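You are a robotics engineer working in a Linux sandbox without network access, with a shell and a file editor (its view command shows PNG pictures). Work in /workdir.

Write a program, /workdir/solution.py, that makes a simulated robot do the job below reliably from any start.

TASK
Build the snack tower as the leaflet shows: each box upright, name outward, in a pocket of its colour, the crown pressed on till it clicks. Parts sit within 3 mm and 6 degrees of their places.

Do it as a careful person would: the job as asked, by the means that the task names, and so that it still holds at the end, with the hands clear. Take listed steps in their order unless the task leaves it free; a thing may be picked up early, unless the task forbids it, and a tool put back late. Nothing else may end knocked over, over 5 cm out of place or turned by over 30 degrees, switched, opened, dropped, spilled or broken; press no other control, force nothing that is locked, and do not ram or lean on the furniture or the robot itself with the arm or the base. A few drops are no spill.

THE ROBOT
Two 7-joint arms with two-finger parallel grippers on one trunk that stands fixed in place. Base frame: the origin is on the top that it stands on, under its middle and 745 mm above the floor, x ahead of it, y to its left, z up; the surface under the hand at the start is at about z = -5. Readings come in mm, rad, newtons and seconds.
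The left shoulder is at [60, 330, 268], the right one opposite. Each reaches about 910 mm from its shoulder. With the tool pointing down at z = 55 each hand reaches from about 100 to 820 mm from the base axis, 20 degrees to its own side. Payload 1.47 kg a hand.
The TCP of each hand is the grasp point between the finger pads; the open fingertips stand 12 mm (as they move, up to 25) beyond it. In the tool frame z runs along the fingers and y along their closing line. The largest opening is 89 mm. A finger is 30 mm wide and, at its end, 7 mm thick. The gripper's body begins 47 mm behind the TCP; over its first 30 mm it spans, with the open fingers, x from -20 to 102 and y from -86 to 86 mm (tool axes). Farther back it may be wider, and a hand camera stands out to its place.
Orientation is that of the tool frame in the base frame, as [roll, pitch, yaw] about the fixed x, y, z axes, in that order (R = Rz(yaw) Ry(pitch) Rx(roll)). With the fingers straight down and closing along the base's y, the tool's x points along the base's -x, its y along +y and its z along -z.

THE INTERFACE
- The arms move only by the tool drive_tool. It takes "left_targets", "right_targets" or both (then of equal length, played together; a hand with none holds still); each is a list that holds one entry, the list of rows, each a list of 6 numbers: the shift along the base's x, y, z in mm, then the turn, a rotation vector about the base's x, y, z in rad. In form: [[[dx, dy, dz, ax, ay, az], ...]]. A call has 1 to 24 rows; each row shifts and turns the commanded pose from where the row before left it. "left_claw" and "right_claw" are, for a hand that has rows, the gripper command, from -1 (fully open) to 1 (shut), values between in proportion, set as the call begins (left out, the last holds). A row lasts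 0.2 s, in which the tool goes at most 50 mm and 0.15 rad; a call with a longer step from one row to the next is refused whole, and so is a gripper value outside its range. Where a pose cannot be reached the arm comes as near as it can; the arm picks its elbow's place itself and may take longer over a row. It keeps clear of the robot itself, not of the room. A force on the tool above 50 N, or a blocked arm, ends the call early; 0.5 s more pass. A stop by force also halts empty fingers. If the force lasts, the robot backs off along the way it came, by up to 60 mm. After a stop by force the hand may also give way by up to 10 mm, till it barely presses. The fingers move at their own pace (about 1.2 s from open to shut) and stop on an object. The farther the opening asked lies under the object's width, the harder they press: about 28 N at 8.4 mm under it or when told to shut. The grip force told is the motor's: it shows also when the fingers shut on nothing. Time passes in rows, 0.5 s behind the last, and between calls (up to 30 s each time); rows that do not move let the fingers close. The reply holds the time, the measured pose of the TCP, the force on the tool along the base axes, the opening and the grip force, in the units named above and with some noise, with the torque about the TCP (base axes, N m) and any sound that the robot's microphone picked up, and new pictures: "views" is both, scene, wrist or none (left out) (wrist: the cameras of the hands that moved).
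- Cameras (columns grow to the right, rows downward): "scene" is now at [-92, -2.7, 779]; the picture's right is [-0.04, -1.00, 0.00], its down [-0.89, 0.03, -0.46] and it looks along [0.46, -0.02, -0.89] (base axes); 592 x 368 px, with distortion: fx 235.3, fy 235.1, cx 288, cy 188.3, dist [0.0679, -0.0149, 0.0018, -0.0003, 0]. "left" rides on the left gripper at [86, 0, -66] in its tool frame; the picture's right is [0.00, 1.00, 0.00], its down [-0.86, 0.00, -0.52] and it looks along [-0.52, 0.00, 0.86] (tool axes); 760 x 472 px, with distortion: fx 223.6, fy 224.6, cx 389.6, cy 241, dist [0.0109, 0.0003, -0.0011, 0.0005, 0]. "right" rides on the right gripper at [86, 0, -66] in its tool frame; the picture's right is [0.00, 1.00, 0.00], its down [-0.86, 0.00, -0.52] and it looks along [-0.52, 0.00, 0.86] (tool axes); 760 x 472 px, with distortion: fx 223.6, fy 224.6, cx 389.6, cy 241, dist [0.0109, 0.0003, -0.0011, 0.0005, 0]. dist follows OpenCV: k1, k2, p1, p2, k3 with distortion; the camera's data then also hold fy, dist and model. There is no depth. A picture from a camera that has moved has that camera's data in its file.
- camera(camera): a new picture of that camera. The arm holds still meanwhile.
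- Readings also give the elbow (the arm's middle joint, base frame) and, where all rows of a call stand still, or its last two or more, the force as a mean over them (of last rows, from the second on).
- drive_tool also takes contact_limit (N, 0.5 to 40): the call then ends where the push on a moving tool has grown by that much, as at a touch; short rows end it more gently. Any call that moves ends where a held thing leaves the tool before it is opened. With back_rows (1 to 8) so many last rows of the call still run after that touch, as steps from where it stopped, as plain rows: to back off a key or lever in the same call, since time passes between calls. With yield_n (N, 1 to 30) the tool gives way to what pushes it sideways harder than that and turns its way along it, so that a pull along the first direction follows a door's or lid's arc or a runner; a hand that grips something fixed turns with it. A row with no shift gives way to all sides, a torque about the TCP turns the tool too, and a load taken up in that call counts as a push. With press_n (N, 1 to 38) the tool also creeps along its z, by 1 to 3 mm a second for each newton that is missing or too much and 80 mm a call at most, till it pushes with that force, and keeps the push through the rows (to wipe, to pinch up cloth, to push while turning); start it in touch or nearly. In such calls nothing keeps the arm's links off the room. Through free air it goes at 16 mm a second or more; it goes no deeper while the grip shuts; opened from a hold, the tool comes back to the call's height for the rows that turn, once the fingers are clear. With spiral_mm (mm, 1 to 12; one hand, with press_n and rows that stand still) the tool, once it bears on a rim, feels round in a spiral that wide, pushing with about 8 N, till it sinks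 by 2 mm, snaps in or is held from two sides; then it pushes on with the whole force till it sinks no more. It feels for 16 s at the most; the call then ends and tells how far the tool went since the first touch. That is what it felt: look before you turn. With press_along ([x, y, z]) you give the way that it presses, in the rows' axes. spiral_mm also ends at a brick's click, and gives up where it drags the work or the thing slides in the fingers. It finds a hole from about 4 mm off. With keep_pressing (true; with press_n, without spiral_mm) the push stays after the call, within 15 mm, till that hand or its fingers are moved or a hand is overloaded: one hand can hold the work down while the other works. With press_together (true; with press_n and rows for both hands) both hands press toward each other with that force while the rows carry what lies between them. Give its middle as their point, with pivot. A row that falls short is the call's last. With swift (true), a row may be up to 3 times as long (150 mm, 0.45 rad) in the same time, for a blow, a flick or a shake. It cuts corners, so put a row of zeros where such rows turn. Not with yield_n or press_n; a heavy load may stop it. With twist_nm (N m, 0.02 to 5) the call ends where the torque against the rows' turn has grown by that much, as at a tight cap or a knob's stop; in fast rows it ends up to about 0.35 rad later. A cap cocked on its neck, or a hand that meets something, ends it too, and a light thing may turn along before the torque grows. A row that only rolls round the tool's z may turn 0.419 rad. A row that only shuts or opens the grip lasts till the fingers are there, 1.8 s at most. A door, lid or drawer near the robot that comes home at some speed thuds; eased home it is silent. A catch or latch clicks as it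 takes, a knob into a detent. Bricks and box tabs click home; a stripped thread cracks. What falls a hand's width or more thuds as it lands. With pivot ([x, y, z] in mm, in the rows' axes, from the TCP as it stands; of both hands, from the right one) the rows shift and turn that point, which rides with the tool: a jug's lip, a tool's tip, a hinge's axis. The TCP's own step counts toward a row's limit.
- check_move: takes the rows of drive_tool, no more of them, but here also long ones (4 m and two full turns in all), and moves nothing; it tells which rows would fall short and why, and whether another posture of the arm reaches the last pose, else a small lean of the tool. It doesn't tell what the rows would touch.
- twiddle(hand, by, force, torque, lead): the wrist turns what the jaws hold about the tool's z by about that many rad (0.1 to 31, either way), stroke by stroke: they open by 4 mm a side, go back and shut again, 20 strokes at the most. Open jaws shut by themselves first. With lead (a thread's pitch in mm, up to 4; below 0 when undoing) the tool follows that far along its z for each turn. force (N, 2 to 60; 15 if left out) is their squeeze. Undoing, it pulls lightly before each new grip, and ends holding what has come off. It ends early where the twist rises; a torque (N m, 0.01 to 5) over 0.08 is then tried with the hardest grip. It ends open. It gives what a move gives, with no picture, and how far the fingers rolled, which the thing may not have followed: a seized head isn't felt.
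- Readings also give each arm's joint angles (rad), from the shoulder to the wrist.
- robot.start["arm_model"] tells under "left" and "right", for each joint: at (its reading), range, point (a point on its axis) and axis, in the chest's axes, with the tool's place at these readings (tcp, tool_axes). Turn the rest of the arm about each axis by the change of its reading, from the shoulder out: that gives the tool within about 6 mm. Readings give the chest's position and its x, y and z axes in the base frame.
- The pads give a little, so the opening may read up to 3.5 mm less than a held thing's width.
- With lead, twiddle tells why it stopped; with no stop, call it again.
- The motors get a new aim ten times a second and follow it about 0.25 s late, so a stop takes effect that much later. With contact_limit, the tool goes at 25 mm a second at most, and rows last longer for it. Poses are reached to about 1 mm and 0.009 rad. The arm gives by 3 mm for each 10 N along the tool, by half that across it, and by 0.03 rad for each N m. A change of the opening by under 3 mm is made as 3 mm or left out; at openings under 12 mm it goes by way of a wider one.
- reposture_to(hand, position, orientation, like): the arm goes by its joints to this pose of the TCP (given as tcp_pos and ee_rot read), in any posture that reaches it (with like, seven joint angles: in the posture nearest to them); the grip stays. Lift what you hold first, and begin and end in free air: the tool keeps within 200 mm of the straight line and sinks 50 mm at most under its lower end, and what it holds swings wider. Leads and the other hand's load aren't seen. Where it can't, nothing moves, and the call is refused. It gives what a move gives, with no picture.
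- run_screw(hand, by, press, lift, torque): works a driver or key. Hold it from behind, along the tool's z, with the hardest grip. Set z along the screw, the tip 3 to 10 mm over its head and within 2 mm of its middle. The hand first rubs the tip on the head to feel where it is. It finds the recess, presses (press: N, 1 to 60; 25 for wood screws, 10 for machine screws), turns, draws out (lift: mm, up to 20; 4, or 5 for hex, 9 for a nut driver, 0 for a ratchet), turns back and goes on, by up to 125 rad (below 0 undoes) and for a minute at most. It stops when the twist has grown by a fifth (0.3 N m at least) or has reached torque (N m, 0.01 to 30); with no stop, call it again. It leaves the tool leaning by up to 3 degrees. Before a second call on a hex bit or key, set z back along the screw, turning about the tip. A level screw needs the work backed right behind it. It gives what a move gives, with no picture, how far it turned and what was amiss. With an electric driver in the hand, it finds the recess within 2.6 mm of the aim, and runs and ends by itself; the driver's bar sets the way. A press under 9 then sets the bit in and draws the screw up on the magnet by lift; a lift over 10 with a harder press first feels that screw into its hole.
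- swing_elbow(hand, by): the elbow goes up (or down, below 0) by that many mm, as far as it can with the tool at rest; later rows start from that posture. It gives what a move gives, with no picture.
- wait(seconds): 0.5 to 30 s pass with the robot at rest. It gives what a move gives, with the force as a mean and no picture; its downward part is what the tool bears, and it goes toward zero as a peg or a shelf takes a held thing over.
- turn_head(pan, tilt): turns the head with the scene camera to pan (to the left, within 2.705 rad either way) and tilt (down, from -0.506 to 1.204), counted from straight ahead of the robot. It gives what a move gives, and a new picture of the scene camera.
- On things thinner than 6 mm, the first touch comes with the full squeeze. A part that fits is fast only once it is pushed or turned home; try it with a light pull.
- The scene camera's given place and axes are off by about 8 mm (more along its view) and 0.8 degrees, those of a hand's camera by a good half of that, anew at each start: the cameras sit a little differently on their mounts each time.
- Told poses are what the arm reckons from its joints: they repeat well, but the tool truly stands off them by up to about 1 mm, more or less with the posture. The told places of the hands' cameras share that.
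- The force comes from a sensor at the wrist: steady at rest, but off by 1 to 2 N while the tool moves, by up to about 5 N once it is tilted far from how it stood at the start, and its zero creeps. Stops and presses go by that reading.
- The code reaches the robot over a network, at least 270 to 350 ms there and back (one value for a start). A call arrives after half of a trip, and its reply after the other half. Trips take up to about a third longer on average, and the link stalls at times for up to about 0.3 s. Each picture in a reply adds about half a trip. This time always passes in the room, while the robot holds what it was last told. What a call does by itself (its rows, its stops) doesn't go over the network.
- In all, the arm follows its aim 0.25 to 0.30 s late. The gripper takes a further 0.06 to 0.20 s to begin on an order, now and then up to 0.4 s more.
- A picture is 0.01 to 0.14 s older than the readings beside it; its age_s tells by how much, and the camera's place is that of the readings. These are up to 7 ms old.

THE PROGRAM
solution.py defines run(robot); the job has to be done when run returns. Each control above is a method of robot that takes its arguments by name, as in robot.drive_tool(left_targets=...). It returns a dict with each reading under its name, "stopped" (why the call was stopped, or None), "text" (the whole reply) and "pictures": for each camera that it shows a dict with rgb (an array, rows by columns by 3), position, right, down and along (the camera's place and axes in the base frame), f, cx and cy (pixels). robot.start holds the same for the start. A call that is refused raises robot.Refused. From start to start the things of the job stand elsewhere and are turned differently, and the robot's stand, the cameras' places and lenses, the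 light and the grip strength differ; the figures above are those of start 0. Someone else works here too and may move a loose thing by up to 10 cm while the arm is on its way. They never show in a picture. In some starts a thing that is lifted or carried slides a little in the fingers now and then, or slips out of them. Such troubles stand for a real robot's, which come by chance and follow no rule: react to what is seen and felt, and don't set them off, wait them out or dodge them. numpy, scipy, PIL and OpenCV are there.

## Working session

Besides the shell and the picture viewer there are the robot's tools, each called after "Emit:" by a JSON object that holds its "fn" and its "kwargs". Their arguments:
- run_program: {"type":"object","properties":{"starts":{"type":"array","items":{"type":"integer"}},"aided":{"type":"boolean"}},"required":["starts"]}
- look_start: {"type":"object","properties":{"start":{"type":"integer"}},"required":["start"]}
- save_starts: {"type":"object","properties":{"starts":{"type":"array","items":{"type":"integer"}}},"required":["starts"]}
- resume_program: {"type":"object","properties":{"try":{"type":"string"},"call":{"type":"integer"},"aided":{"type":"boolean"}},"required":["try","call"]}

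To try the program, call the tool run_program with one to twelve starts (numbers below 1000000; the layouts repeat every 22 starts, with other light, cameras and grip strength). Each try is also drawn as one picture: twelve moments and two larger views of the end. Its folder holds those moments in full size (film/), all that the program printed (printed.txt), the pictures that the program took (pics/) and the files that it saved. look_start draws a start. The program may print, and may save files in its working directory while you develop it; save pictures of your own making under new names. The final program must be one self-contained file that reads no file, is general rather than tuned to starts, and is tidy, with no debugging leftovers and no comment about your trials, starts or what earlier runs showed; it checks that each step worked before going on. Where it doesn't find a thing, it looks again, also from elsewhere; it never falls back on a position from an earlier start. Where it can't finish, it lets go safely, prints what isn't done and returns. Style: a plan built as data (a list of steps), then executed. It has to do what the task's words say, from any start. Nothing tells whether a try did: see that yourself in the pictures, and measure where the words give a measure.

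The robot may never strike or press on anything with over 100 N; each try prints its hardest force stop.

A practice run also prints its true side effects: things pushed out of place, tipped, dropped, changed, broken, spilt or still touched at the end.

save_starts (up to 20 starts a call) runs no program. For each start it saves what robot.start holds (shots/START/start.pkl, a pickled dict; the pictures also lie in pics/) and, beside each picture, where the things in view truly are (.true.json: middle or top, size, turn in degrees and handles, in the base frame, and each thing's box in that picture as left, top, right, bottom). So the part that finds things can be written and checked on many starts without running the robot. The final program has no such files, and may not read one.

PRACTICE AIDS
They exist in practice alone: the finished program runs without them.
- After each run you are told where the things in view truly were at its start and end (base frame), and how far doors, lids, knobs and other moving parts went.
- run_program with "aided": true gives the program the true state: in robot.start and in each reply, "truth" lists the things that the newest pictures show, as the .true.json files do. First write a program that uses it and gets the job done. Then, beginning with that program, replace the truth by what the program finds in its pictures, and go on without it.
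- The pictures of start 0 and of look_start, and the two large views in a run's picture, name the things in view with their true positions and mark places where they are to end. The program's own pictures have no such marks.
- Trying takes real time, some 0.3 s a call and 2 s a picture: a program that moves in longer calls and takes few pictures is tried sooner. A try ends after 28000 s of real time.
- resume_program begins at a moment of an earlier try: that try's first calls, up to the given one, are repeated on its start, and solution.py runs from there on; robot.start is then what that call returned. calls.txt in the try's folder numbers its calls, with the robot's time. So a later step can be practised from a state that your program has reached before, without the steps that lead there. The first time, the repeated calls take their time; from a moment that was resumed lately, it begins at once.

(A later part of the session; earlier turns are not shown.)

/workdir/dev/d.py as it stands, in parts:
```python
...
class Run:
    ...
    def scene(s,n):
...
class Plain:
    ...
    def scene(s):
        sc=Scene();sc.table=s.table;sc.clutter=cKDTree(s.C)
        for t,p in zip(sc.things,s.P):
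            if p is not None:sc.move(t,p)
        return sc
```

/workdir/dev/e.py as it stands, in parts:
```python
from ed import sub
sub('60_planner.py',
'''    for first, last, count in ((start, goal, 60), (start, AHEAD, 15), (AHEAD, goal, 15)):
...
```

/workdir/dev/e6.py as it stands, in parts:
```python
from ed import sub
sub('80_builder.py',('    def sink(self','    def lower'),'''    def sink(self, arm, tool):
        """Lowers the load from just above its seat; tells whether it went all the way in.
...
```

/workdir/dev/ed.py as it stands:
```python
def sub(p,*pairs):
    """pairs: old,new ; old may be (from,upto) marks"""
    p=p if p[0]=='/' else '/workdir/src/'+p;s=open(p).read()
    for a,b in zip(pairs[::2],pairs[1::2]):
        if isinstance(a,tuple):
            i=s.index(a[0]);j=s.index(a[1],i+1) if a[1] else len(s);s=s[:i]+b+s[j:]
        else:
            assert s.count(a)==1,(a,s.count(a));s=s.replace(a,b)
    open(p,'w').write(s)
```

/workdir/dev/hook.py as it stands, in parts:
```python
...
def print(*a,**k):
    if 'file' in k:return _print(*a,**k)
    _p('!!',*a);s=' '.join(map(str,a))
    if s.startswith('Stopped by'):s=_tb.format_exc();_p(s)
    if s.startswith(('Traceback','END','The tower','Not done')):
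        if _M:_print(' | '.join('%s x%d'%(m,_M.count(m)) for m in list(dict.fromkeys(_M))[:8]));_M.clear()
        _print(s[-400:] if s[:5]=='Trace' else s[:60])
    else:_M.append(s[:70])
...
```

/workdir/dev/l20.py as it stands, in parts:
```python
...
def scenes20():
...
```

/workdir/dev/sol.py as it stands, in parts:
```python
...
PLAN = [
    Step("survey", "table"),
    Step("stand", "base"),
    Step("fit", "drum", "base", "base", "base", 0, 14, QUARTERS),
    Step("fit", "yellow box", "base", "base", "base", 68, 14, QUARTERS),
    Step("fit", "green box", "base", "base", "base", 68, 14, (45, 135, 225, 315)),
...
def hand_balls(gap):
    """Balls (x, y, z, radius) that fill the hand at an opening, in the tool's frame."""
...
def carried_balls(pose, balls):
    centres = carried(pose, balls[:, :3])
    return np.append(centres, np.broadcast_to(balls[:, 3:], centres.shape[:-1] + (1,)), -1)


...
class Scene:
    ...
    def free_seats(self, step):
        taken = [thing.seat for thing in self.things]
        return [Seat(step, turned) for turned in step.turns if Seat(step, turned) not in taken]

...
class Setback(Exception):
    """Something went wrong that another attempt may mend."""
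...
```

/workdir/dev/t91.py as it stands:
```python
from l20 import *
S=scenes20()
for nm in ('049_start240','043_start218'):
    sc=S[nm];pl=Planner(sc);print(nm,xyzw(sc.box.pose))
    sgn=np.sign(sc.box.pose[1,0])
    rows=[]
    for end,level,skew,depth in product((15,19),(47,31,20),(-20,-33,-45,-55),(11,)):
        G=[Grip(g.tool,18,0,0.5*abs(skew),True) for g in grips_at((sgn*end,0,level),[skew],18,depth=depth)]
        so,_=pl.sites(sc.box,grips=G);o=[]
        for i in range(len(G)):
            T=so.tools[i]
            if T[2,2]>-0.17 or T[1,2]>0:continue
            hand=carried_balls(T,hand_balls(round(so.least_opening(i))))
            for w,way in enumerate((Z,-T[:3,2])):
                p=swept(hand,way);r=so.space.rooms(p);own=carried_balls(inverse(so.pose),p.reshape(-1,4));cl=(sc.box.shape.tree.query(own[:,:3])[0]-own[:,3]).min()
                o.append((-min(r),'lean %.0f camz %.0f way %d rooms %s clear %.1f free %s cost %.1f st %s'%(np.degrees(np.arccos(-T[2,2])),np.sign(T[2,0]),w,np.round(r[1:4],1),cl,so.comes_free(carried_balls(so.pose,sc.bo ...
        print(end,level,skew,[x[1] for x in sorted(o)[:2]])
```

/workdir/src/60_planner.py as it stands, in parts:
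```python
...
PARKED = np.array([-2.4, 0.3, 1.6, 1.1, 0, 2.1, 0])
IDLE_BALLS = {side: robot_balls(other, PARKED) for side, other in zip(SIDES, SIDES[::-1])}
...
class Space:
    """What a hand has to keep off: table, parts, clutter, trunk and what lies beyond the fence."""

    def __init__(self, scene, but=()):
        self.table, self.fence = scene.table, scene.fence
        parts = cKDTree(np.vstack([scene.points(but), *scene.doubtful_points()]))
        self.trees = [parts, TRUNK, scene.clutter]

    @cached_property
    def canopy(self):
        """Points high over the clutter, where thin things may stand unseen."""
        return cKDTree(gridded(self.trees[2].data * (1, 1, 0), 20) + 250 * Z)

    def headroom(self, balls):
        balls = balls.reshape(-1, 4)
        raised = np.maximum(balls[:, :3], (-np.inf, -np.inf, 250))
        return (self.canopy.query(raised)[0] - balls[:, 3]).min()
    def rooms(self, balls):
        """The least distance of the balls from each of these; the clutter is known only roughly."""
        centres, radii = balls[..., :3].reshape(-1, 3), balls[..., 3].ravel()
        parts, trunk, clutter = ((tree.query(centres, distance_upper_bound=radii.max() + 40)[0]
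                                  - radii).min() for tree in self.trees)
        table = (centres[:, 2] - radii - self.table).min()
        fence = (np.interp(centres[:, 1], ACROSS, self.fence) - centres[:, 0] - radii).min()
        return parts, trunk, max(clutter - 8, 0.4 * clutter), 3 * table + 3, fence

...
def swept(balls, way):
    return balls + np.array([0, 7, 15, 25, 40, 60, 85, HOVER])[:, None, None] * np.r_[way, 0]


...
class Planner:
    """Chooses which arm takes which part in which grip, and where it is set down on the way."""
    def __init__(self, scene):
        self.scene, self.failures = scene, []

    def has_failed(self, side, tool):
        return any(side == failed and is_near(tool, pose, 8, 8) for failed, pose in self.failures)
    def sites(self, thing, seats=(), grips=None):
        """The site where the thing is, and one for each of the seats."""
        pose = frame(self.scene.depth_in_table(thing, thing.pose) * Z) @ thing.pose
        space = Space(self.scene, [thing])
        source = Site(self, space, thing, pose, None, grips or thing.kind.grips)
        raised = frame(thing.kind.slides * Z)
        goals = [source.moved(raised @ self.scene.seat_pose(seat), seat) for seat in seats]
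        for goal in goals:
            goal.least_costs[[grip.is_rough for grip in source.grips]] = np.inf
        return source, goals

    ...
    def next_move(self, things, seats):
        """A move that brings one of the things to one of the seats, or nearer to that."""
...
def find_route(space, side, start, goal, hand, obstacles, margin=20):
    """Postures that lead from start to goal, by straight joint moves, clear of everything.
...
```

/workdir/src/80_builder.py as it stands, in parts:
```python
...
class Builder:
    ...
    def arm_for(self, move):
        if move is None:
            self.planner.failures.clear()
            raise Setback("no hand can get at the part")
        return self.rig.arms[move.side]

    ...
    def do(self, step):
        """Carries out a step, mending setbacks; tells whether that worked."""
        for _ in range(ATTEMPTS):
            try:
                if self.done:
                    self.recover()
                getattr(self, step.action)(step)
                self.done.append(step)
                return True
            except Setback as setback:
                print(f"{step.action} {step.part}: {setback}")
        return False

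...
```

```bash
cd /workdir/dev; sed -i 's/(-20,-33,-45,-55)/(10,20,33,45,55)/; s/(47,31,20)/(54,47,31)/; s/sorted(o)\[:2\]/sorted(o)[:1]/' t91.py; OMP_NUM_THREADS=1 python t91.py
```

```text
049_start240 [ 55.7 426.8  -2.8 -67.4   0. ]
15 54 10 ['lean 75 camz 1 way 1 rooms [25.   0.2 67. ] clear 3.9 free True cost 11.6 st False']
15 54 20 ['lean 45 camz -1 way 1 rooms [ 19.2  -0.5 106.6] clear 2.3 free True cost 4.2 st False']
15 54 33 ['lean 75 camz 1 way 1 rooms [18.1  0.4 67. ] clear 3.0 free True cost 11.6 st False']
15 54 45 ['lean 45 camz -1 way 1 rooms [ 12.3   0.2 106.6] clear -2.0 free True cost 4.2 st False']
15 54 55 ['lean 75 camz 1 way 1 rooms [10.3  2.6 67. ] clear -0.1 free True cost 11.6 st False']
15 47 10 ['lean 75 camz 1 way 1 rooms [25.   0.1 46. ] clear 3.6 free True cost 11.6 st False']
15 47 20 ['lean 75 camz 1 way 1 rooms [21.9  0.  46. ] clear 3.5 free True cost 11.6 st False']
15 47 33 ['lean 60 camz 1 way 1 rooms [16.6  0.2 93.1] clear 1.1 free True cost 7.4 st False']
15 47 45 ['lean 75 camz 1 way 1 rooms [14.4  0.7 46. ] clear 0.2 free True cost 11.6 st False']
15 47 55 ['lean 75 camz 1 way 1 rooms [10.3  3.  46. ] clear -1.8 free True cost 11.6 st False']
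15 31 10 ['lean 60 camz 1 way 1 rooms [23.8 -0.3 43.8] clear 3.3 free True cost 7.4 st False']
15 31 20 ['lean 45 camz -1 way 1 rooms [20.  -0.4 37.6] clear 2.3 free True cost 4.2 st False']
15 31 33 ['lean 60 camz 1 way 0 rooms [16.6 -0.4 45.1] clear 1.1 free True cost 7.4 st False']
15 31 45 ['lean 60 camz 1 way 1 rooms [13.7  0.1 46. ] clear -0.9 free True cost 7.4 st False']
15 31 55 ['lean 60 camz 1 way 1 rooms [ 9.1  2.2 47.5] clear -1.8 free True cost 7.4 st False']
19 54 10 ['lean 60 camz -1 way 1 rooms [27.  -0.1  5.9] clear 3.1 free True cost 7.4 st False']
19 54 20 ['lean 75 camz 1 way 1 rooms [25.9 -0.1 67. ] clear 4.1 free True cost 11.6 st False']
19 54 33 ['lean 60 camz 1 way 1 rooms [ 20.4  -0.3 114.1] clear 1.2 free True cost 7.4 st False']
19 54 45 ['lean 75 camz 1 way 1 rooms [18.4  1.3 67. ] clear 1.5 free True cost 11.6 st False']
19 54 55 ['lean 75 camz 1 way 1 rooms [14.1  3.2 67. ] clear -0.1 free True cost 11.6 st False']
19 47 10 ['lean 75 camz 1 way 1 rooms [28.9  0.3 46. ] clear 3.7 free True cost 11.6 st False']
19 47 20 ['lean 75 camz 1 way 1 rooms [25.9  0.4 46. ] clear 3.6 free True cost 11.6 st False']
19 47 33 ['lean 45 camz 1 way 1 rooms [19.7  0.1 94.6] clear 0.4 free True cost 4.2 st False']
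19 47 45 ['lean 75 camz 1 way 1 rooms [18.3  1.8 46. ] clear 0.4 free True cost 11.6 st False']
19 47 55 ['lean 75 camz 1 way 1 rooms [14.1  3.5 46. ] clear -1.6 free True cost 11.6 st False']
19 31 10 ['lean 60 camz 1 way 0 rooms [27.  -0.2 43.8] clear 3.1 free True cost 7.4 st False']
19 31 20 ['lean 60 camz 1 way 1 rooms [24.8 -1.  44.4] clear 2.8 free True cost 7.4 st False']
19 31 33 ['lean 45 camz -1 way 0 rooms [19.6 -0.2 37.6] clear 0.3 free True cost 4.2 st False']
19 31 45 ['lean 60 camz 1 way 1 rooms [17.6  1.1 46. ] clear -1.1 free True cost 7.4 st False']
19 31 55 ['lean 60 camz 1 way 1 rooms [13.1  3.  47.5] clear -2.4 free True cost 7.4 st False']
043_start218 [ 55.8 428.2  -3.8 -66.6   0. ]
15 54 10 ['lean 75 camz 1 way 1 rooms [26.1 -1.3 67. ] clear 3.9 free True cost 11.6 st False']
15 54 20 ['lean 75 camz 1 way 1 rooms [23.1  1.2 67. ] clear 4.0 free True cost 11.6 st False']
15 54 33 ['lean 75 camz 1 way 1 rooms [19.2  1.8 67. ] clear 3.0 free True cost 11.6 st True']
15 54 45 ['lean 60 camz -1 way 1 rooms [14.3  1.4  5.9] clear -1.1 free True cost 7.4 st False']
15 54 55 ['lean 75 camz 1 way 0 rooms [11.2  1.1 67. ] clear -0.1 free True cost 11.6 st False']
15 47 10 ['lean 75 camz 1 way 1 rooms [26.1 -1.3 46. ] clear 3.6 free True cost 11.6 st False']
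15 47 20 ['lean 75 camz 1 way 1 rooms [23.   1.3 46. ] clear 3.5 free True cost 11.6 st False']
15 47 33 ['lean 45 camz -1 way 0 rooms [16.8  1.8 85.6] clear 0.4 free True cost 4.2 st False']
15 47 45 ['lean 75 camz 1 way 1 rooms [15.4  1.5 46. ] clear 0.2 free True cost 11.6 st False']
15 47 55 ['lean 75 camz 1 way 1 rooms [11.2  1.4 46. ] clear -1.8 free True cost 11.6 st False']
15 31 10 ['lean 75 camz 1 way 0 rooms [26.1 -1.7 -2. ] clear 3.5 free True cost 11.6 st False']
15 31 20 ['lean 60 camz 1 way 1 rooms [22.1 -0.2 44.4] clear 2.9 free True cost 7.4 st False']
15 31 33 ['lean 60 camz 1 way 1 rooms [18.2  1.9 45.1] clear 1.1 free True cost 7.4 st False']
15 31 45 ['lean 45 camz -1 way 1 rooms [13.7  1.2 37.6] clear -1.7 free True cost 4.2 st False']
15 31 55 ['lean 60 camz 1 way 0 rooms [ 9.7  0.4 47.5] clear -2.2 free True cost 7.4 st False']
19 54 10 ['lean 75 camz 1 way 1 rooms [30.  -1.3 67. ] clear 3.9 free True cost 11.6 st False']
19 54 20 ['lean 75 camz 1 way 1 rooms [27.   1.2 67. ] clear 4.1 free True cost 11.6 st False']
19 54 33 ['lean 60 camz -1 way 1 rooms [21.6  1.   5.9] clear 1.2 free True cost 7.4 st False']
19 54 45 ['lean 45 camz 1 way 1 rooms [ 17.2   0.3 116.9] clear -2.0 free True cost 4.2 st False']
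19 54 55 ['lean 75 camz 1 way 0 rooms [15.   1.1 67. ] clear -0.1 free True cost 11.6 st False']
19 47 10 ['lean 75 camz 1 way 1 rooms [30.  -0.7 46. ] clear 3.7 free True cost 11.6 st False']
19 47 20 ['lean 60 camz 1 way 1 rooms [25.3  1.  92.4] clear 2.8 free True cost 7.4 st False']
19 47 33 ['lean 75 camz 1 way 1 rooms [23.   1.1 46. ] clear 2.2 free True cost 11.6 st False']
19 47 45 ['lean 60 camz 1 way 1 rooms [18.2  0.6 94. ] clear -1.4 free True cost 7.4 st False']
19 47 55 ['lean 75 camz 1 way 1 rooms [15.1  1.2 46. ] clear -1.6 free True cost 11.6 st False']
19 31 10 ['lean 60 camz 1 way 1 rooms [28.8 -1.7 43.8] clear 3.1 free True cost 7.4 st False']
19 31 20 ['lean 60 camz 1 way 0 rooms [25.2  0.6 44.4] clear 2.8 free True cost 7.4 st False']
19 31 33 ['lean 60 camz 1 way 1 rooms [22.2  0.9 45.1] clear 1.2 free True cost 7.4 st False']
19 31 45 ['lean 45 camz 1 way 1 rooms [17.6  0.3 47.9] clear -1.8 free True cost 4.2 st False']
19 31 55 ['lean 60 camz 1 way 0 rooms [13.7  0.1 47.5] clear -3.2 free True cost 7.4 st False']
```

```bash
cd /workdir/dev; cat > e90.py <<'E'
from ed import sub
sub('60_planner.py',
'''    """What a hand has to keep off: table, parts, clutter, trunk and what lies beyond the fence."""

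    def __init__(self, scene, but=()):
        self.table, self.fence = scene.table, scene.fence
''','''    """What a hand has to keep off: table, parts, clutter, trunk and what lies beyond the fence.

    leeway: by how much the clutter is taken to be smaller than it is on the map.
    """

    def __init__(self, scene, but=(), leeway=0):
        self.table, self.fence, self.leeway = scene.table, scene.fence, leeway
''',
'''        table = (centres[:, 2] - radii - self.table).min()
''','''        clutter += self.leeway
        table = (centres[:, 2] - radii - self.table).min()
''',
'''        self.scene, self.failures = scene, []

''','''        self.scene, self.failures, self.leeway = scene, [], 0

    def relent(self):
        """At a dead end, admits the failed stations again and those a little nearer the clutter."""
        self.failures, self.leeway = [], min(self.leeway + 3, 9)

''',
'''        space = Space(self.scene, [thing])
''','''        space = Space(self.scene, [thing], self.leeway)
''')
sub('80_builder.py',
'''            self.planner.failures.clear()
            raise Setback("no hand can get at the part")
''','''            self.planner.relent()
            raise Setback("no hand can get at the part")
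''',
'''                self.done.append(step)
''','''                self.done.append(step)
                self.planner.leeway = 0
''')
E
python e90.py; cd ..; ./build.sh; cd dev; cat > t92.py <<'E'
from l20 import *
S=scenes20()
for nm,sc in S.items():
  for lw in (0,3,6,9):
    pl=Planner(sc);pl.leeway=lw;t0=time.time()
    st=[s for s in PLAN if s.part=='purple box' and s.action=='fit'][0]
    m=pl.next_move([sc.box],sc.free_seats(st))
    if m is None:print(nm,lw,None,'%.0fs'%(time.time()-t0));continue
    T=m.pick.tool;g=m.grip
    hand=hand_balls(round(m.pick.opening))
    r=find_route(Space(sc),m.side,PARKED,m.pick.joints,hand,IDLE_BALLS[m.side])
    raw=(sc.clutter.query(swept(carried_balls(T,hand),m.pick.way).reshape(-1,4)[:,:3])[0]-np.tile(hand[:,3],8)).min()
    print(nm,lw,m.side,'w%d slack %.0f'%(g.width,g.slack),'tcp',T[:3,3].round(),'z',T[:3,2].round(2),'camz %.1f'%T[2,0],'way',m.pick.way.round(1),'open %.0f raw %.1f cost %.0f'%(m.pick.opening,raw,m.cost),'seat' if m.goal.seat else 'table','route',r and len(r),'%.0fs'%(time.time()-t0),flush=True)
E
OMP_NUM_THREADS=1 timeout 570 python t92.py
```

```text
028_start42 0 left w18 slack 10 tcp [ 40. 452.  44.] z [ 0.66 -0.7  -0.26] camz 1.0 way [-0.7  0.7  0.3] open 36 raw 3.1 cost 60 table route 2 2s
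028_start42 3 left w18 slack 10 tcp [ 40. 452.  44.] z [ 0.66 -0.7  -0.26] camz 1.0 way [0. 0. 1.] open 37 raw 2.1 cost 51 table route 2 2s
028_start42 6 left w18 slack 10 tcp [ 40. 452.  44.] z [ 0.66 -0.7  -0.26] camz 1.0 way [0. 0. 1.] open 38 raw 1.7 cost 46 table route 2 2s
028_start42 9 left w18 slack 0 tcp [ 44. 456.  50.] z [ 0.28 -0.65 -0.71] camz -0.7 way [-0.3  0.6  0.7] open 26 raw -5.1 cost 38 table route 2 6s
034_start108 0 left w18 slack 10 tcp [ 41. 448.  52.] z [ 0.5  -0.5  -0.71] camz -0.7 way [0. 0. 1.] open 36 raw 3.9 cost 39 table route 2 5s
034_start108 3 left w18 slack 10 tcp [ 41. 448.  52.] z [ 0.5  -0.5  -0.71] camz -0.7 way [0. 0. 1.] open 37 raw 3.6 cost 30 table route 2 5s
034_start108 6 left w18 slack 10 tcp [ 41. 448.  52.] z [ 0.5  -0.5  -0.71] camz -0.7 way [0. 0. 1.] open 38 raw 3.3 cost 27 table route 2 5s
034_start108 9 left w18 slack 10 tcp [ 41. 448.  52.] z [ 0.5  -0.5  -0.71] camz -0.7 way [0. 0. 1.] open 39 raw 2.9 cost 24 table route 2 6s
034_start86 0 left w18 slack 10 tcp [ 43. 449.  56.] z [ 0.49 -0.51 -0.71] camz -0.7 way [0. 0. 1.] open 36 raw 3.0 cost 42 table route 2 6s
034_start86 3 left w18 slack 10 tcp [ 43. 449.  56.] z [ 0.49 -0.51 -0.71] camz -0.7 way [0. 0. 1.] open 37 raw 2.5 cost 31 table route 2 6s
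034_start86 6 left w18 slack 10 tcp [ 43. 449.  56.] z [ 0.49 -0.51 -0.71] camz -0.7 way [0. 0. 1.] open 38 raw 2.1 cost 27 table route 2 7s
034_start86 9 left w18 slack 10 tcp [ 43. 449.  56.] z [ 0.49 -0.51 -0.71] camz -0.7 way [0. 0. 1.] open 39 raw 1.6 cost 25 table route 2 9s
041_start130 0 left w18 slack 16 tcp [ 38. 450.  45.] z [ 0.8  -0.55 -0.26] camz 1.0 way [0. 0. 1.] open 43 raw 5.2 cost 60 table route 4 6s
041_start130 3 left w18 slack 10 tcp [ 40. 452.  45.] z [ 0.65 -0.71 -0.26] camz 1.0 way [0. 0. 1.] open 37 raw 2.2 cost 52 table route 2 2s
041_start130 6 left w18 slack 10 tcp [ 41. 451.  48.] z [ 0.59 -0.64 -0.5 ] camz 0.9 way [0. 0. 1.] open 36 raw 0.0 cost 42 table route 2 4s
041_start130 9 left w18 slack 10 tcp [ 41. 451.  48.] z [ 0.59 -0.64 -0.5 ] camz 0.9 way [0. 0. 1.] open 38 raw 0.0 cost 37 table route 2 5s
042_start130 0 left w18 slack 0 tcp [ 38. 451.  51.] z [ 0.59 -0.4  -0.71] camz -0.7 way [0. 0. 1.] open 28 raw 9.0 cost 22 table route 2 7s
042_start130 3 left w18 slack 0 tcp [ 38. 451.  51.] z [ 0.59 -0.4  -0.71] camz -0.7 way [0. 0. 1.] open 29 raw 8.8 cost 20 table route 2 7s
042_start130 6 left w18 slack 0 tcp [ 38. 451.  51.] z [ 0.59 -0.4  -0.71] camz -0.7 way [0. 0. 1.] open 32 raw 8.4 cost 17 table route 2 8s
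042_start130 9 left w18 slack 0 tcp [ 38. 451.  51.] z [ 0.59 -0.4  -0.71] camz -0.7 way [0. 0. 1.] open 35 raw 8.2 cost 16 table route 2 10s
043_start218 0 None 5s
043_start218 3 left w18 slack 10 tcp [ 40. 452.  48.] z [ 0.66 -0.7  -0.26] camz 1.0 way [0. 0. 1.] open 36 raw 2.3 cost 51 table route 2 3s
043_start218 6 left w18 slack 10 tcp [ 40. 452.  48.] z [ 0.66 -0.7  -0.26] camz 1.0 way [0. 0. 1.] open 38 raw 1.4 cost 45 table route 2 3s
043_start218 9 left w18 slack 10 tcp [ 40. 452.  48.] z [ 0.66 -0.7  -0.26] camz 1.0 way [0. 0. 1.] open 39 raw 1.0 cost 42 table route 2 3s
047_start152 0 left w18 slack 10 tcp [ 43. 447.  51.] z [ 0.49 -0.51 -0.71] camz -0.7 way [0. 0. 1.] open 36 raw 3.2 cost 41 table route 2 5s
047_start152 3 left w18 slack 10 tcp [ 43. 447.  51.] z [ 0.49 -0.51 -0.71] camz -0.7 way [0. 0. 1.] open 37 raw 2.7 cost 31 table route 2 6s
047_start152 6 left w18 slack 10 tcp [ 43. 447.  51.] z [ 0.49 -0.51 -0.71] camz -0.7 way [0. 0. 1.] open 38 raw 2.2 cost 27 table route 2 6s
047_start152 9 left w18 slack 10 tcp [ 43. 447.  51.] z [ 0.49 -0.51 -0.71] camz -0.7 way [0. 0. 1.] open 39 raw 1.7 cost 24 table route 2 7s
049_start240 0 None 5s
049_start240 3 None 5s
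049_start240 6 left w18 slack 10 tcp [ 43. 448.  55.] z [ 0.48 -0.52 -0.71] camz -0.7 way [0. 0. 1.] open 36 raw -2.2 cost 39 table route 2 5s
049_start240 9 left w18 slack 10 tcp [ 43. 448.  55.] z [ 0.48 -0.52 -0.71] camz -0.7 way [0. 0. 1.] open 37 raw -2.5 cost 30 table route 2 5s
surv20 0 left w18 slack 10 tcp [ 40. 450.  50.] z [ 0.49 -0.51 -0.71] camz -0.7 way [0. 0. 1.] open 36 raw 5.1 cost 34 table route 2 5s
surv20 3 left w18 slack 10 tcp [ 40. 450.  50.] z [ 0.49 -0.51 -0.71] camz -0.7 way [0. 0. 1.] open 38 raw 4.3 cost 28 table route 2 6s
surv20 6 left w18 slack 0 tcp [ 41. 457.  50.] z [ 0.28 -0.65 -0.71] camz -0.7 way [0. 0. 1.] open 27 raw 1.1 cost 25 table route 2 6s
surv20 9 left w18 slack 0 tcp [ 41. 457.  50.] z [ 0.28 -0.65 -0.71] camz -0.7 way [0. 0. 1.] open 28 raw 1.1 cost 21 table route 2 6s
```

```bash
cd /workdir/dev; cat /tmp/fin049.txt; cat p1.py p1all.sh; echo ----; cat mc.py; echo ----; cat mc2.py; ls
```

```text
/workdir/runs/049_start240 NOT BUILT
241 True large 0.5 z-1.0 tilt0 yaw-0 | small 1.0 z0.6 tilt0 yaw2 | crown 0.5 z-0.0 tilt0 yaw-0 | toppe 0.2 z-0.4 tilt3 yaw1
242 True large 0.3 z-0.4 tilt0 yaw0 | small 0.7 z0.6 tilt0 yaw2 | crown 0.6 z-0.1 tilt0 yaw0 | toppe 0.1 z-0.3 tilt2 yaw0
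243 True large 0.5 z-0.7 tilt0 yaw-1 | small 1.7 z0.8 tilt0 yaw1 | crown 0.3 z-0.1 tilt0 yaw-0 | toppe 0.3 z-0.4 tilt2 yaw-0
244 True large 0.8 z-0.2 tilt0 yaw-1 | small 2.2 z0.4 tilt0 yaw-1 | crown 0.1 z-0.1 tilt0 yaw-0 | toppe 0.3 z-0.9 tilt3 yaw0
245 True large 0.6 z0.9 tilt0 yaw-2 | small 1.0 z0.7 tilt1 yaw2 | crown 0.1 z0.0 tilt0 yaw-0 | toppe 0.2 z-0.5 tilt3 yaw-0
246 True large 0.9 z1.1 tilt0 yaw-1 | small 1.8 z0.3 tilt1 yaw0 | crown 0.1 z-0.2 tilt0 yaw0 | toppe 0.5 z-0.4 tilt3 yaw0
247 True large 1.3 z-0.7 tilt0 yaw1 | small 1.2 z0.2 tilt0 yaw0 | crown 0.4 z-0.0 tilt0 yaw-0 | toppe 0.1 z-0.4 tilt3 yaw1
248 True large 0.7 z1.5 tilt0 yaw0 | small 1.0 z0.7 tilt1 yaw0 | crown 0.3 z-0.1 tilt0 yaw0 | toppe 0.2 z-0.5 tilt3 yaw0
249 True large 0.6 z-0.6 tilt0 yaw-0 | small 0.3 z0.6 tilt0 yaw1 | crown 0.2 z0.0 tilt0 yaw0 | toppe 0.1 z-1.4 tilt2 yaw-0
from d import *
def desc(m):
    ln=lambda s:round(np.degrees(np.arccos(-s.tool[2,2].clip(-1,1))));i=[g is m.grip for g in m.source.grips].index(True)
    return '%s %s%s c%.0f w%d g%d lean %d/%d room %.0f/%.0f'%(m.source.thing.name[:7],m.side[0],'' if m.goal.seat else ' RELAY',m.cost,m.grip.width,m.grip.cost,ln(m.pick),ln(m.place),m.source.entry(i)[0],m.goal.entry(i)[0])
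_fr=find_route;TT=[]
def find_route(*a):
    t=time.time();r=_fr(*a);TT.append(time.time()-t);return r
for n in map(int,sys.argv[1:]):
    sc=scene_of(n);pl=Planner(sc);t0=time.time();o=[];b=sc.the('base');sides='';q=dict.fromkeys(SIDES,PARKED);vias=0
    m=pl.base_shift()
    if m:o.append('SHIFT %d'%apart(b.pose,m.goal.pose)[0]);sc.move(b,m.goal.pose)
    sc.move(b,pl.base_front())
    for st in PLAN:
        if st.action!='fit':continue
        for it in range(10):
            th=[t for t in sc.named(st.part) if t.parent is None]
            if not th:break
            seats=sc.free_seats(st)
            m=pl.next_move(th,seats)
            if m is None:
                o.append('FAIL %s %s'%(st.part,th[0].pose[:2,3].round()));t=th[0];sc.move(t,sc.seat_pose(seats[0]));t.parent=sc.the(st.on);t.seat=seats[0];continue
            t=m.source.thing;sides+=m.side[0]
            hand=hand_balls(round(m.pick.opening))
            r1=find_route(Space(sc),m.side,q[m.side],m.pick.joints,hand,IDLE_BALLS[m.side])
            r2=find_route(Space(sc,[t]),m.side,m.pick.joints,m.place.joints,np.r_[hand,carried_balls(inverse(m.grip.tool),t.shape.beads)],IDLE_BALLS[m.side]);q=dict.fromkeys(SIDES,PARKED);q[m.side]=m.place.joints
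            if r1 is None or r2 is None:o.append('NOROUTE %s %d %s %s %s'%(desc(m),r1 is None,m.pick.joints,m.place.joints,xyzw(t.pose)))
            else: vias+=len(r1)+len(r2)-2
            if m.cost>14 or not m.goal.seat:o.append(desc(m))
            sc.move(t,m.goal.pose)
            if m.goal.seat:t.parent=sc.the(st.on);t.seat=m.goal.seat
    print(n,'%d/%.1f/%d'%(time.time()-t0,max(TT[-36:]),vias),sides,vias,' | '.join(o),flush=True)
export OMP_NUM_THREADS=1
python p1.py 0 1 2 3 4 5 6 7 8 9 > /tmp/p1a.txt 2>&1 &
python p1.py 10 11 12 13 14 15 16 17 18 19 20 21 > /tmp/p1b.txt 2>&1; wait
cat /tmp/p1a.txt /tmp/p1b.txt | python -c "
import sys,re
for l in sys.stdin:
    p=l.strip().split(' ',4);print(p[:2],len(p[2]),[x for x in (p[4] if len(p)>4 else '').split(' | ') if 'FAIL' in x or 'NOROUTE' in x or re.search(r' c([3-9]\d|2[5-9]|\d\d\d) ',x) or 'small' in x])"
----
# Monte Carlo of dropped parts: is there a way to the seat?
from d import *
rng=np.random.default_rng(int(sys.argv[1]));bad=[]
def attempt(sc,st,t):
    pl=Planner(sc);o='';keep=[(x,x.pose) for x in sc.things]
    for k in range(5):
        m=pl.next_move([t],sc.free_seats(st))
        if m is None:o+='X';break
        o+='S' if m.goal.seat else 'p' if m.grip.width==0 else 'r' if m.source.thing is t else 'c'
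        if m.goal.seat:break
        sc.move(m.source.thing,m.goal.pose)
    for x,p in keep:x.pose=p
    return o
if __name__=='__main__':
 for n in map(int,sys.argv[2:]):
    sc=scene_of(n);pl=Planner(sc);b=sc.the('base');m=pl.base_shift();o=[];t0=time.time()
    if m:sc.move(b,m.goal.pose)
    sc.move(b,pl.base_front())
    for si,st in enumerate(PLAN):
        if st.action!='fit':continue
        th=sc.named(st.part);rng.shuffle(th)
        for t in th:
            if t is th[-1] and 'hoop' not in t.name:
                src=t.pose[:3,3].copy();obs=cKDTree(np.r_[sc.points([t]),TRUNK.data[TRUNK.data[:,2]<60],sc.clutter.data][:,:2]);way=unit((b.pose[:3,3]-src)*(1,1,0))
                for k in range(300):
                    p=src+way*rng.uniform(30,200)+rng.normal(0,45,3);p[2]=sc.table
                    P=frame(p,turn(2,rng.uniform(0,7)))@t.kind.rests[rng.integers(1,min(3,len(t.kind.rests)))]
                    if t.name in('drum','crown','tier'):P=P@spin(rng.uniform(0,7))
                    if obs.query(carried(P,t.shape.points)[:,:2])[0].min()>3:break
                t.pose=P;r=attempt(sc,st,t);o.append(t.name[:6]+':'+r)
                if r[-1]!='S':bad.append((n,si,sc.things.index(t),[x.pose for x in sc.things],[x.seat and (PLAN.index(x.seat.step),x.seat.turned) for x in sc.things]));o[-1]+='(col%d tow%d)'%(column_distance(p),length(p-b.pose[:3,3]))
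            seat=sc.free_seats(st)[0];sc.move(t,sc.seat_pose(seat));t.parent=sc.the(st.on);t.seat=seat
    print(n,round(time.time()-t0),' '.join(o),flush=True);pickle.dump(bad,open(f'/tmp/bad{sys.argv[1]}.pkl','wb'))
----
# parts moved by up to 100 mm (any way, biased outward): is there a way to the seat?
from mc import *
for n in map(int,sys.argv[2:]):
    sc=scene_of(n);pl=Planner(sc);b=sc.the('base');m=pl.base_shift();o=[];t0=time.time();f0=sc.fence.copy()
    if m:sc.move(b,m.goal.pose)
    sc.move(b,pl.base_front())
    for si,st in enumerate(PLAN):
        if st.action!='fit':continue
        th=sorted(sc.named(st.part),key=lambda t:t.pose[0,3]-np.interp(t.pose[1,3],ACROSS,f0))
        for t in th:
            if t is th[-1]:
                grp=[t]+([sc.the('holder')] if t.name=='topper' else []);keep=[g.pose for g in grp]
                obs=cKDTree(np.r_[sc.points(grp),TRUNK.data[TRUNK.data[:,2]<60],sc.clutter.data][:,:2]);pts=np.concatenate([carried(g.pose,g.shape.points) for g in grp])
                ds=[d for d in (rng.uniform(60,100)*turn(2,rng.uniform(-1,1))[:,0] for k in range(20)) if obs.query((pts+d)[:,:2])[0].min()>15]
                if ds:
                    over=lambda d:((pts+d)[:,0]-np.interp((pts+d)[:,1],ACROSS,f0)).max()
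                    d=max(ds,key=over)
                    if over(d)>-70:
                        for g in grp:g.pose=frame(d)@g.pose;sc.fence_in(g)
                        m=pl.next_move([t],sc.free_seats(st));r=attempt(sc,st,t)
                        o.append(f'{t.name[:6]}({over(d):.0f}):{r}'+(f' c{m.cost:.0f} l{np.degrees(np.arccos(-m.pick.tool[2,2].clip(-1,1))):.0f}' if m else '')+';')
                        for g,p in zip(grp,keep):g.pose=p
                        sc.fence=f0
            seat=sc.free_seats(st)[0];sc.move(t,sc.seat_pose(seat));t.parent=sc.the(st.on);t.seat=seat
    print(n,round(time.time()-t0),' '.join(o),flush=True)
bad1.pkl
bad2.pkl
c0.pkl
cal.pkl
cal2.pkl
cam.py
cands.pkl
d.py
drop.py
e.py
e1.py
e2.py
e3.py
e4.py
e5.py
e6.py
e7.py
e90.py
ed.py
err.py
ex.py
explib.py
faces.pkl
fin.py
fin2.py
final_v1.py
final_v2.py
final_v3.py
hook.py
ik0.py
kin.py
l20.py
late.py
m1.py
m2.py
m3.py
m4.py
m5.py
mc.py
mc2.py
mcb.py
meas.py
miss.py
mont.py
p1.py
p1all.sh
res.sh
side.py
sol.py
surv
t1.py
t10.py
t11.py
t12.py
t13.py
t130.py
t131.py
t132.py
t133.py
t134.py
t135.py
t136.py
t137.py
t138.py
t139.py
t140.py
t141.py
t142.py
t143.py
t144.py
t145.py
t146.py
t2.py
t20.py
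t21.py
t22.py
t23.py
t24.py
t25.py
t26.py
t27.py
t3.py
t30.py
t31.py
t32.py
t33.py
t34.py
t35.py
t36.py
t37.py
t38.py
t39.py
t4.py
t40.py
t41.py
t42.py
t43.py
t44.py
t45.py
t46.py
t47.py
t48.py
t5.py
t50.py
t51.py
t52.py
t53.py
t54.py
t55.py
t56.py
t57.py
t6.py
t60.py
t61.py
t62.py
t63.py
t64.py
t65.py
t66.py
t7.py
t70.py
t71.py
t72.py
t73.py
t74.py
t75.py
t76.py
t77.py
t78.py
t79.py
t8.py
t80.py
t81.py
t82.py
t83.py
t84.py
t85.py
t86.py
t87.py
t9.py
t90.py
t91.py
t92.py
```

```bash
cd /workdir; sed -n 140,430p src/50_scene.py
```

```text
            other = self.judge(thing, pictures, pose, freedom)
            if (other.merit > finding.merit + 0.15 and other.support > finding.support
                    and other.count > 14):
                finding = other
        if finding.is_credible:
            self.move(thing, self.face(thing, pictures, finding.pose) if facing else finding.pose)
        return finding.is_credible

    def track_in_hand(self, thing, view, held):
        """The thing's pose in the tool's frame, or None; it may have slid down in the fingers.

        The grip narrows a box, so only its edges from finger to finger are used, and only a clear
        shift counts.
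        """
        self.move(thing, view.tool @ held)
        if not thing.kind.swivel:
            thing.shape = thing.shape.edges_along(held[1, :3])
        play = play_in_hand(view.tool, thing.pose, thing.kind.swivel)
        firm, slid = (self.judge(thing, [(view, view.labels)], frame(-sunk * Z) @ thing.pose, play)
                      for sunk in (0, 7))
        if slid.merit > max(firm.merit + 0.3, 1.3):
            self.move(thing, slid.pose)
        found = self.track(thing, [view], play)
        thing.shape, seen = thing.kind.shape, inverse(view.tool) @ thing.pose
        if not found:
            return None
        return held if is_near(held, seen, *thing.kind.blur) else seen

    def review(self, view, but):
        """Forgets the loose things under the camera that are gone; tells whether there are any."""
        gone = []
        for thing in self.known(but):
            if thing.parent is None and unit(view.eye[:3, 3] - thing.pose[:3, 3])[2] > 0.72:
                match = self.shown_match(thing, [(view, view.labels)], thing.pose)
                in_view = view.read(view.labels, carried(thing.pose, thing.shape.points)) != UNSEEN
                if (in_view.mean() > 0.5 and match.weight > 250 and match.quality < 0.3
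                        and not self.track(thing, [view])):
                    gone.append(thing)
        for thing in gone:
            self.forget(thing)
        return bool(gone)

    def settle(self, thing, seat):
        """Notes whether the thing, as last seen, is in the seat."""
        seated = is_near(thing.pose, self.seat_pose(seat), 5, 180 if thing.kind.handles else 10)
        thing.parent, thing.seat = (self.the(seat.step.on), seat) if seated else (None, None)

    def find_tower(self, views):
        """Finds the base, with all that is on it, near where it was."""
        base = self.the("base")
        if self.track(base, views, loose(2, 2, 1)):
            return True
        skin, whole, was = Shape(), Assembly(self.family(base)), base.pose
        points = carried(was, whole.patches[:, :3] + unit(whole.patches[:, 3:6]))
        bodies = self.bodies([base])
        skin.patches = whole.patches[np.any([view.shows(points, bodies) for view in views], 0)]
        pictures = self.unexplained(views, self.family(base))
        for guess in colour_guesses(pictures, skin, np.eye(4), self.spots(was[:3, 3]), 3):
            poses = guess @ spin(np.radians(QUARTERS))
            gains = colour_match(pictures, skin.patches, poses).gain
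            self.move(base, poses[np.argmax(gains * (1 + 0.01 * poses[:, :, 0] @ was[:, 0]))])
            if self.track(base, views, loose(3, 4)):
                return True
        self.move(base, was)
        return False

    def check_seats(self, under, views):
        """Looks at a part and those fitted to it; returns the ones that are out of their seats."""
        parts = [thing for thing in self.family(self.the("base")) if thing.seat and (
            under in (thing, thing.parent) or thing is under.parent and thing.name == "tier")]
        for thing in parts:
            seat, is_bare = thing.seat, not self.family(thing)[1:]
            if is_bare:
                self.move(thing, self.seat_pose(seat))
            if not self.track(thing, views, loose(1.7, 3, 1.5, 0.7), facing=True):
                self.forget(thing)
            elif is_bare:
                self.settle(thing, seat)
        return [thing for thing in parts if thing.seat is None]

    def face(self, thing, pictures, pose):
        """Chooses among the poses that share one outline; notes whether the choice was clear."""
        poses = pose @ thing.kind.twins
        bodies = self.bodies([thing]) + [(thing.kind.plain_part, pose, 2.0)]
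        gains, qualities, weights = colour_match(pictures, thing.kind.telling_patches, poses,
                                                 bodies=bodies)
        best = gains.argmax()
        lead = gains[best] - max(np.median(gains), 0)
        clear = len(gains) == 1 or lead > 65
        if len(gains) > 2:
            near = np.arange(best - 30, best + 31)
            is_cut_off = weights.take(near[20:-20], mode="wrap").min() < 0.3 * weights[best]
            is_news = qualities[best] > 0.55 or weights[0] > 0.6 * weights[best]
            clear = lead > 20 and (not thing.faced or is_news and not (is_cut_off and gains[0] > 0))
            peak = (gains.take(near, mode="wrap") - 0.6 * gains[best]).clip(1e-9)
            best = round(np.average(near, weights=peak)) % len(gains)
        if thing.faced and not clear:
            return pose
        thing.faced = clear
        return poses[best]

    def examine(self, thing, pictures, pose, freedom):
        """The best finding that a rough guess leads to."""
        first = self.judge(thing, pictures, pose, freedom)
        if first.merit < 0.6 or first.weight < 25:
            return first
        poses = first.pose @ thing.kind.vague_turns
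        if abs(first.pose[2, 2]) < 0.6:
            middle = frame(carried(first.pose, thing.shape.points).mean(0))
            headings = middle @ thing.kind.vague_headings[:, None] @ inverse(middle)
            poses = np.concatenate(headings @ poses)
        others = [self.judge(thing, pictures, pose, freedom + loose(0, 2)) for pose in poses[1:]]
        best, thing.faced = max([first] + others, key=lambda finding: finding.merit), False
        return self.judge(thing, pictures, self.face(thing, pictures, best.pose), freedom / 2)

    def seek(self, thing, pictures, spots, count, may_have_fallen):
        """Poses in which the thing is seen at one of the spots, the surest first.

        The more freedom a guess had to suit the pictures, the more merit it needs.
        """
        groups = [(colour_guesses(pictures, thing.shape, rest, spots, count),
                   *((loose(2, 3, 0.7), 1.1) if rest[2, 2] == 1 else (loose(2, 3, 1.5, 2), 1.25)))
                  for rest in thing.kind.rests[:None if may_have_fallen else 1]]
        if may_have_fallen:
            guesses = tumbled_guesses(pictures, thing.shape, spots, count)
            groups.append((guesses, loose(2, 4, 2, 4), 1.35))
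        scored = []
        for guesses, freedom, needed in groups:
            for guess in guesses:
                finding = self.examine(thing, pictures, guess, freedom)
                sureness = min(1, finding.weight / 60, finding.count / 50 if needed > 1.2 else 1)
                scored.append((finding.merit * sureness - needed, finding.pose))
        return [pose for score, pose in sorted(scored, key=lambda pair: -pair[0]) if score > 0]

    def detect(self, name, views, spots, may_have_fallen=False):
        """Looks for the unknown things of a kind at the spots."""
        missing, taken = [thing for thing in self.named(name) if thing.pose is None], None
        spacing = 50 if may_have_fallen else 25
        while missing and taken != []:
            pictures, taken = self.unexplained(views), []
            for pose in self.seek(missing[0], pictures, spots, len(missing) + 3, may_have_fallen):
                middle = carried(pose, KINDS[name].shape.points).mean(0)
                if missing and all(length(middle - other) > spacing for other in taken):
                    thing = missing.pop()
                    if thing.last_place is None:
                        self.unclutter(carried(pose, thing.shape.points))
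                    thing.faced = False
                    self.move(thing, self.face(thing, pictures, pose))
                    taken.append(middle)
                    self.fence_in(thing)

    def unclutter(self, points):
        """Takes a part that the survey has overlooked out of the clutter."""
        self.clutter = cKDTree(self.clutter.data[cKDTree(points).query(self.clutter.data)[0] > 25])

    def fence_in(self, thing, allowance=35):
        """Lets the arms go so far past a part; one that has been moved may lie close to a wall."""
        x, y, _ = max(carried(thing.pose, thing.shape.points).tolist())
        self.fence = np.maximum(self.fence, x + allowance - abs(ACROSS - y) / 4)

    def free_seats(self, step):
        taken = [thing.seat for thing in self.things]
        return [Seat(step, turned) for turned in step.turns if Seat(step, turned) not in taken]

    def open_seats(self, thing):
        """The seats on the tower, as far as it is built, in which a lost thing may be."""
        tower = [part.name for part in self.family(self.the("base")) if part.pose is not None]
        return [seat for step in PLAN if step.part == thing.name and step.on in tower
                for seat in self.free_seats(step)]

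    def doubtful_points(self):
        """The points that the lost things would take up in their seats."""
        return [carried(self.seat_pose(seat), thing.shape.points)
                for thing in self.things if thing.pose is None for seat in self.open_seats(thing)]

    def ground_under(self, point):
        """Where a thing would land that fell from a point."""
        points = self.points()
        heights = points[length((points - point)[:, :2]) < 30, 2]
        return np.r_[point[:2], min(point[2], heights.max(initial=self.table))]

    def find_in_seats(self, thing, views):
        pictures = [(view, view.labels) for view in views]
        for seat in self.open_seats(thing):
            finding = self.judge(thing, pictures, self.seat_pose(seat), loose(1.5, 3, 1.5, 0.7))
            is_in_view = finding.weight > 60 and finding.count > 14
            if is_in_view and finding.merit > 1.1 and finding.quality > 0.3:
                self.move(thing, self.face(thing, pictures, finding.pose))
                return self.settle(thing, seat)

    def search(self, thing, views, spots):
        """Looks for a lost thing in its seats, then standing or fallen at any of the spots."""
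        for view in views:
            self.review(view, [])
        self.find_in_seats(thing, views)
        if thing.pose is None and thing.name == "topper":
            holder = self.the("holder")
            if holder.pose is not None and not self.track(holder, views):
                self.forget(holder)
            self.detect("holder", views, spots)
            self.find_topper(views)
        self.detect(thing.name, views, spots, thing.name != "holder")

    def calibrate(self, views):
        """Learns the cameras' mounts and the table's height from the base and the tier."""
        things = [thing for thing in self.known() if thing.name in ("base", "tier")]
        lenses = list(dict.fromkeys(view.lens for view in views))
        for doubt in (6, 3, 1):
            sightings = [sighting_of(view, index, thing.shape, thing.pose,
                                     loose(doubt, doubt, doubt), self.bodies([thing]), 0.5)
                         for view in views for index, thing in enumerate(things)]
            for lens in lenses if doubt < 6 else ():
                view = finger_view([view for view in views if view.lens is lens])
                sightings.append(sighting_of(view, None, fingertip_shape(), view.tool,
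                                             loose(1, 0, 2 * doubt), [], 0.1))
            poses = adjust(list(filter(None, sightings)), lenses, [thing.pose for thing in things])
            for thing, pose in zip(things, poses):
                self.move(thing, pose)
                self.table = pose[2, 3]

    def refine(self, views):
        """Calibrates with all the views and fits the parts on the table anew."""
        self.calibrate(views)
        self.forget(self.the("topper"))
        for thing in self.known():
            self.move(thing, frame((self.table - thing.pose[2, 3]) * Z) @ thing.pose)
            self.track(thing, views, facing=True)
        self.find_topper(views)

    def read_survey(self, views):
        """Finds the parts and the clutter in pairs of views; False if even the base is missing."""
        for lens in {view.lens for view in views}:
            lens.balance([view for view in views if view.lens is lens])
        base, pictures = self.the("base"), self.unexplained(views[::2])
        pose = max(colour_guesses(pictures, base.shape, np.eye(4), self.spots(), 4),
                   key=lambda pose: colour_match(pictures, base.shape.patches, pose).gain)
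        self.move(base, pose)
        self.calibrate(views)
        base.pose = None
        for name in KINDS:
            if name != "topper":
                self.detect(name, views[::2], self.spots())
            if base.pose is None:
                return False
            if name == "tier":
                self.calibrate(views)
        self.refine(views)
        points = survey_points(views, self.table)
        robot = np.concatenate([view.balls for view in views[::2]])
        for centre in np.unique(robot, axis=0):
            points = points[length(points - centre[:3]) > centre[3] + 25]
        ours = cKDTree(np.r_[self.points(), TRUNK.data])
        self.clutter = cKDTree(solid_clutter(points[ours.query(points)[0] > 25], self.table))
        self.map_table()
        for thing in self.known():
            self.fence_in(thing, 75)
        return True

    def map_table(self):
        """Notes the spots that are surely on the table: well between the parts and the arms."""
        hull = Delaunay(np.r_[self.points()[::20], list(SHOULDERS.values())][:, :2])
        spots = self.spots()
        around = spots[:, None, :2] + lattice((-45, 45), (-45, 45))
        self.table_spots = spots[(hull.find_simplex(around) >= 0).all(1)]

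    def seat_pose(self, seat):
        step, degrees = seat
        front = self.the(step.facing).pose[:3, 0]
        heading = np.arctan2(front[1], front[0]) + degrees * DEG
        return (frame(self.the(step.on).pose[:3, 3], turn(2, heading))
                @ frame((0, -step.radius, step.height)))

    def spots(self, near=None):
        spots = lattice(np.arange(-100, 850, 12), np.arange(-850, 750, 12), [self.table])
        return spots if near is None else spots[length((spots - near)[:, :2]) < 220]

    def find_topper(self, views):
        """Looks for the topper in its holder."""
        topper, holder = self.the("topper"), self.the("holder")
        if holder.pose is not None:
            pictures = self.unexplained(views, [topper])
            poses = holder.pose @ frame(12 * Z, turn(2, np.arange(0, 360, 10) * DEG))
            gains = colour_match(pictures, topper.shape.patches, poses).gain
            finding = max((self.judge(topper, pictures, pose, loose(0.5, 5, 0, 2))
                           for pose in poses[np.argsort(-gains)[:4]]), key=lambda each: each.merit)
            if finding.merit > 1:
                topper.faced = False
                self.move(topper, self.face(topper, pictures, finding.pose))
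```

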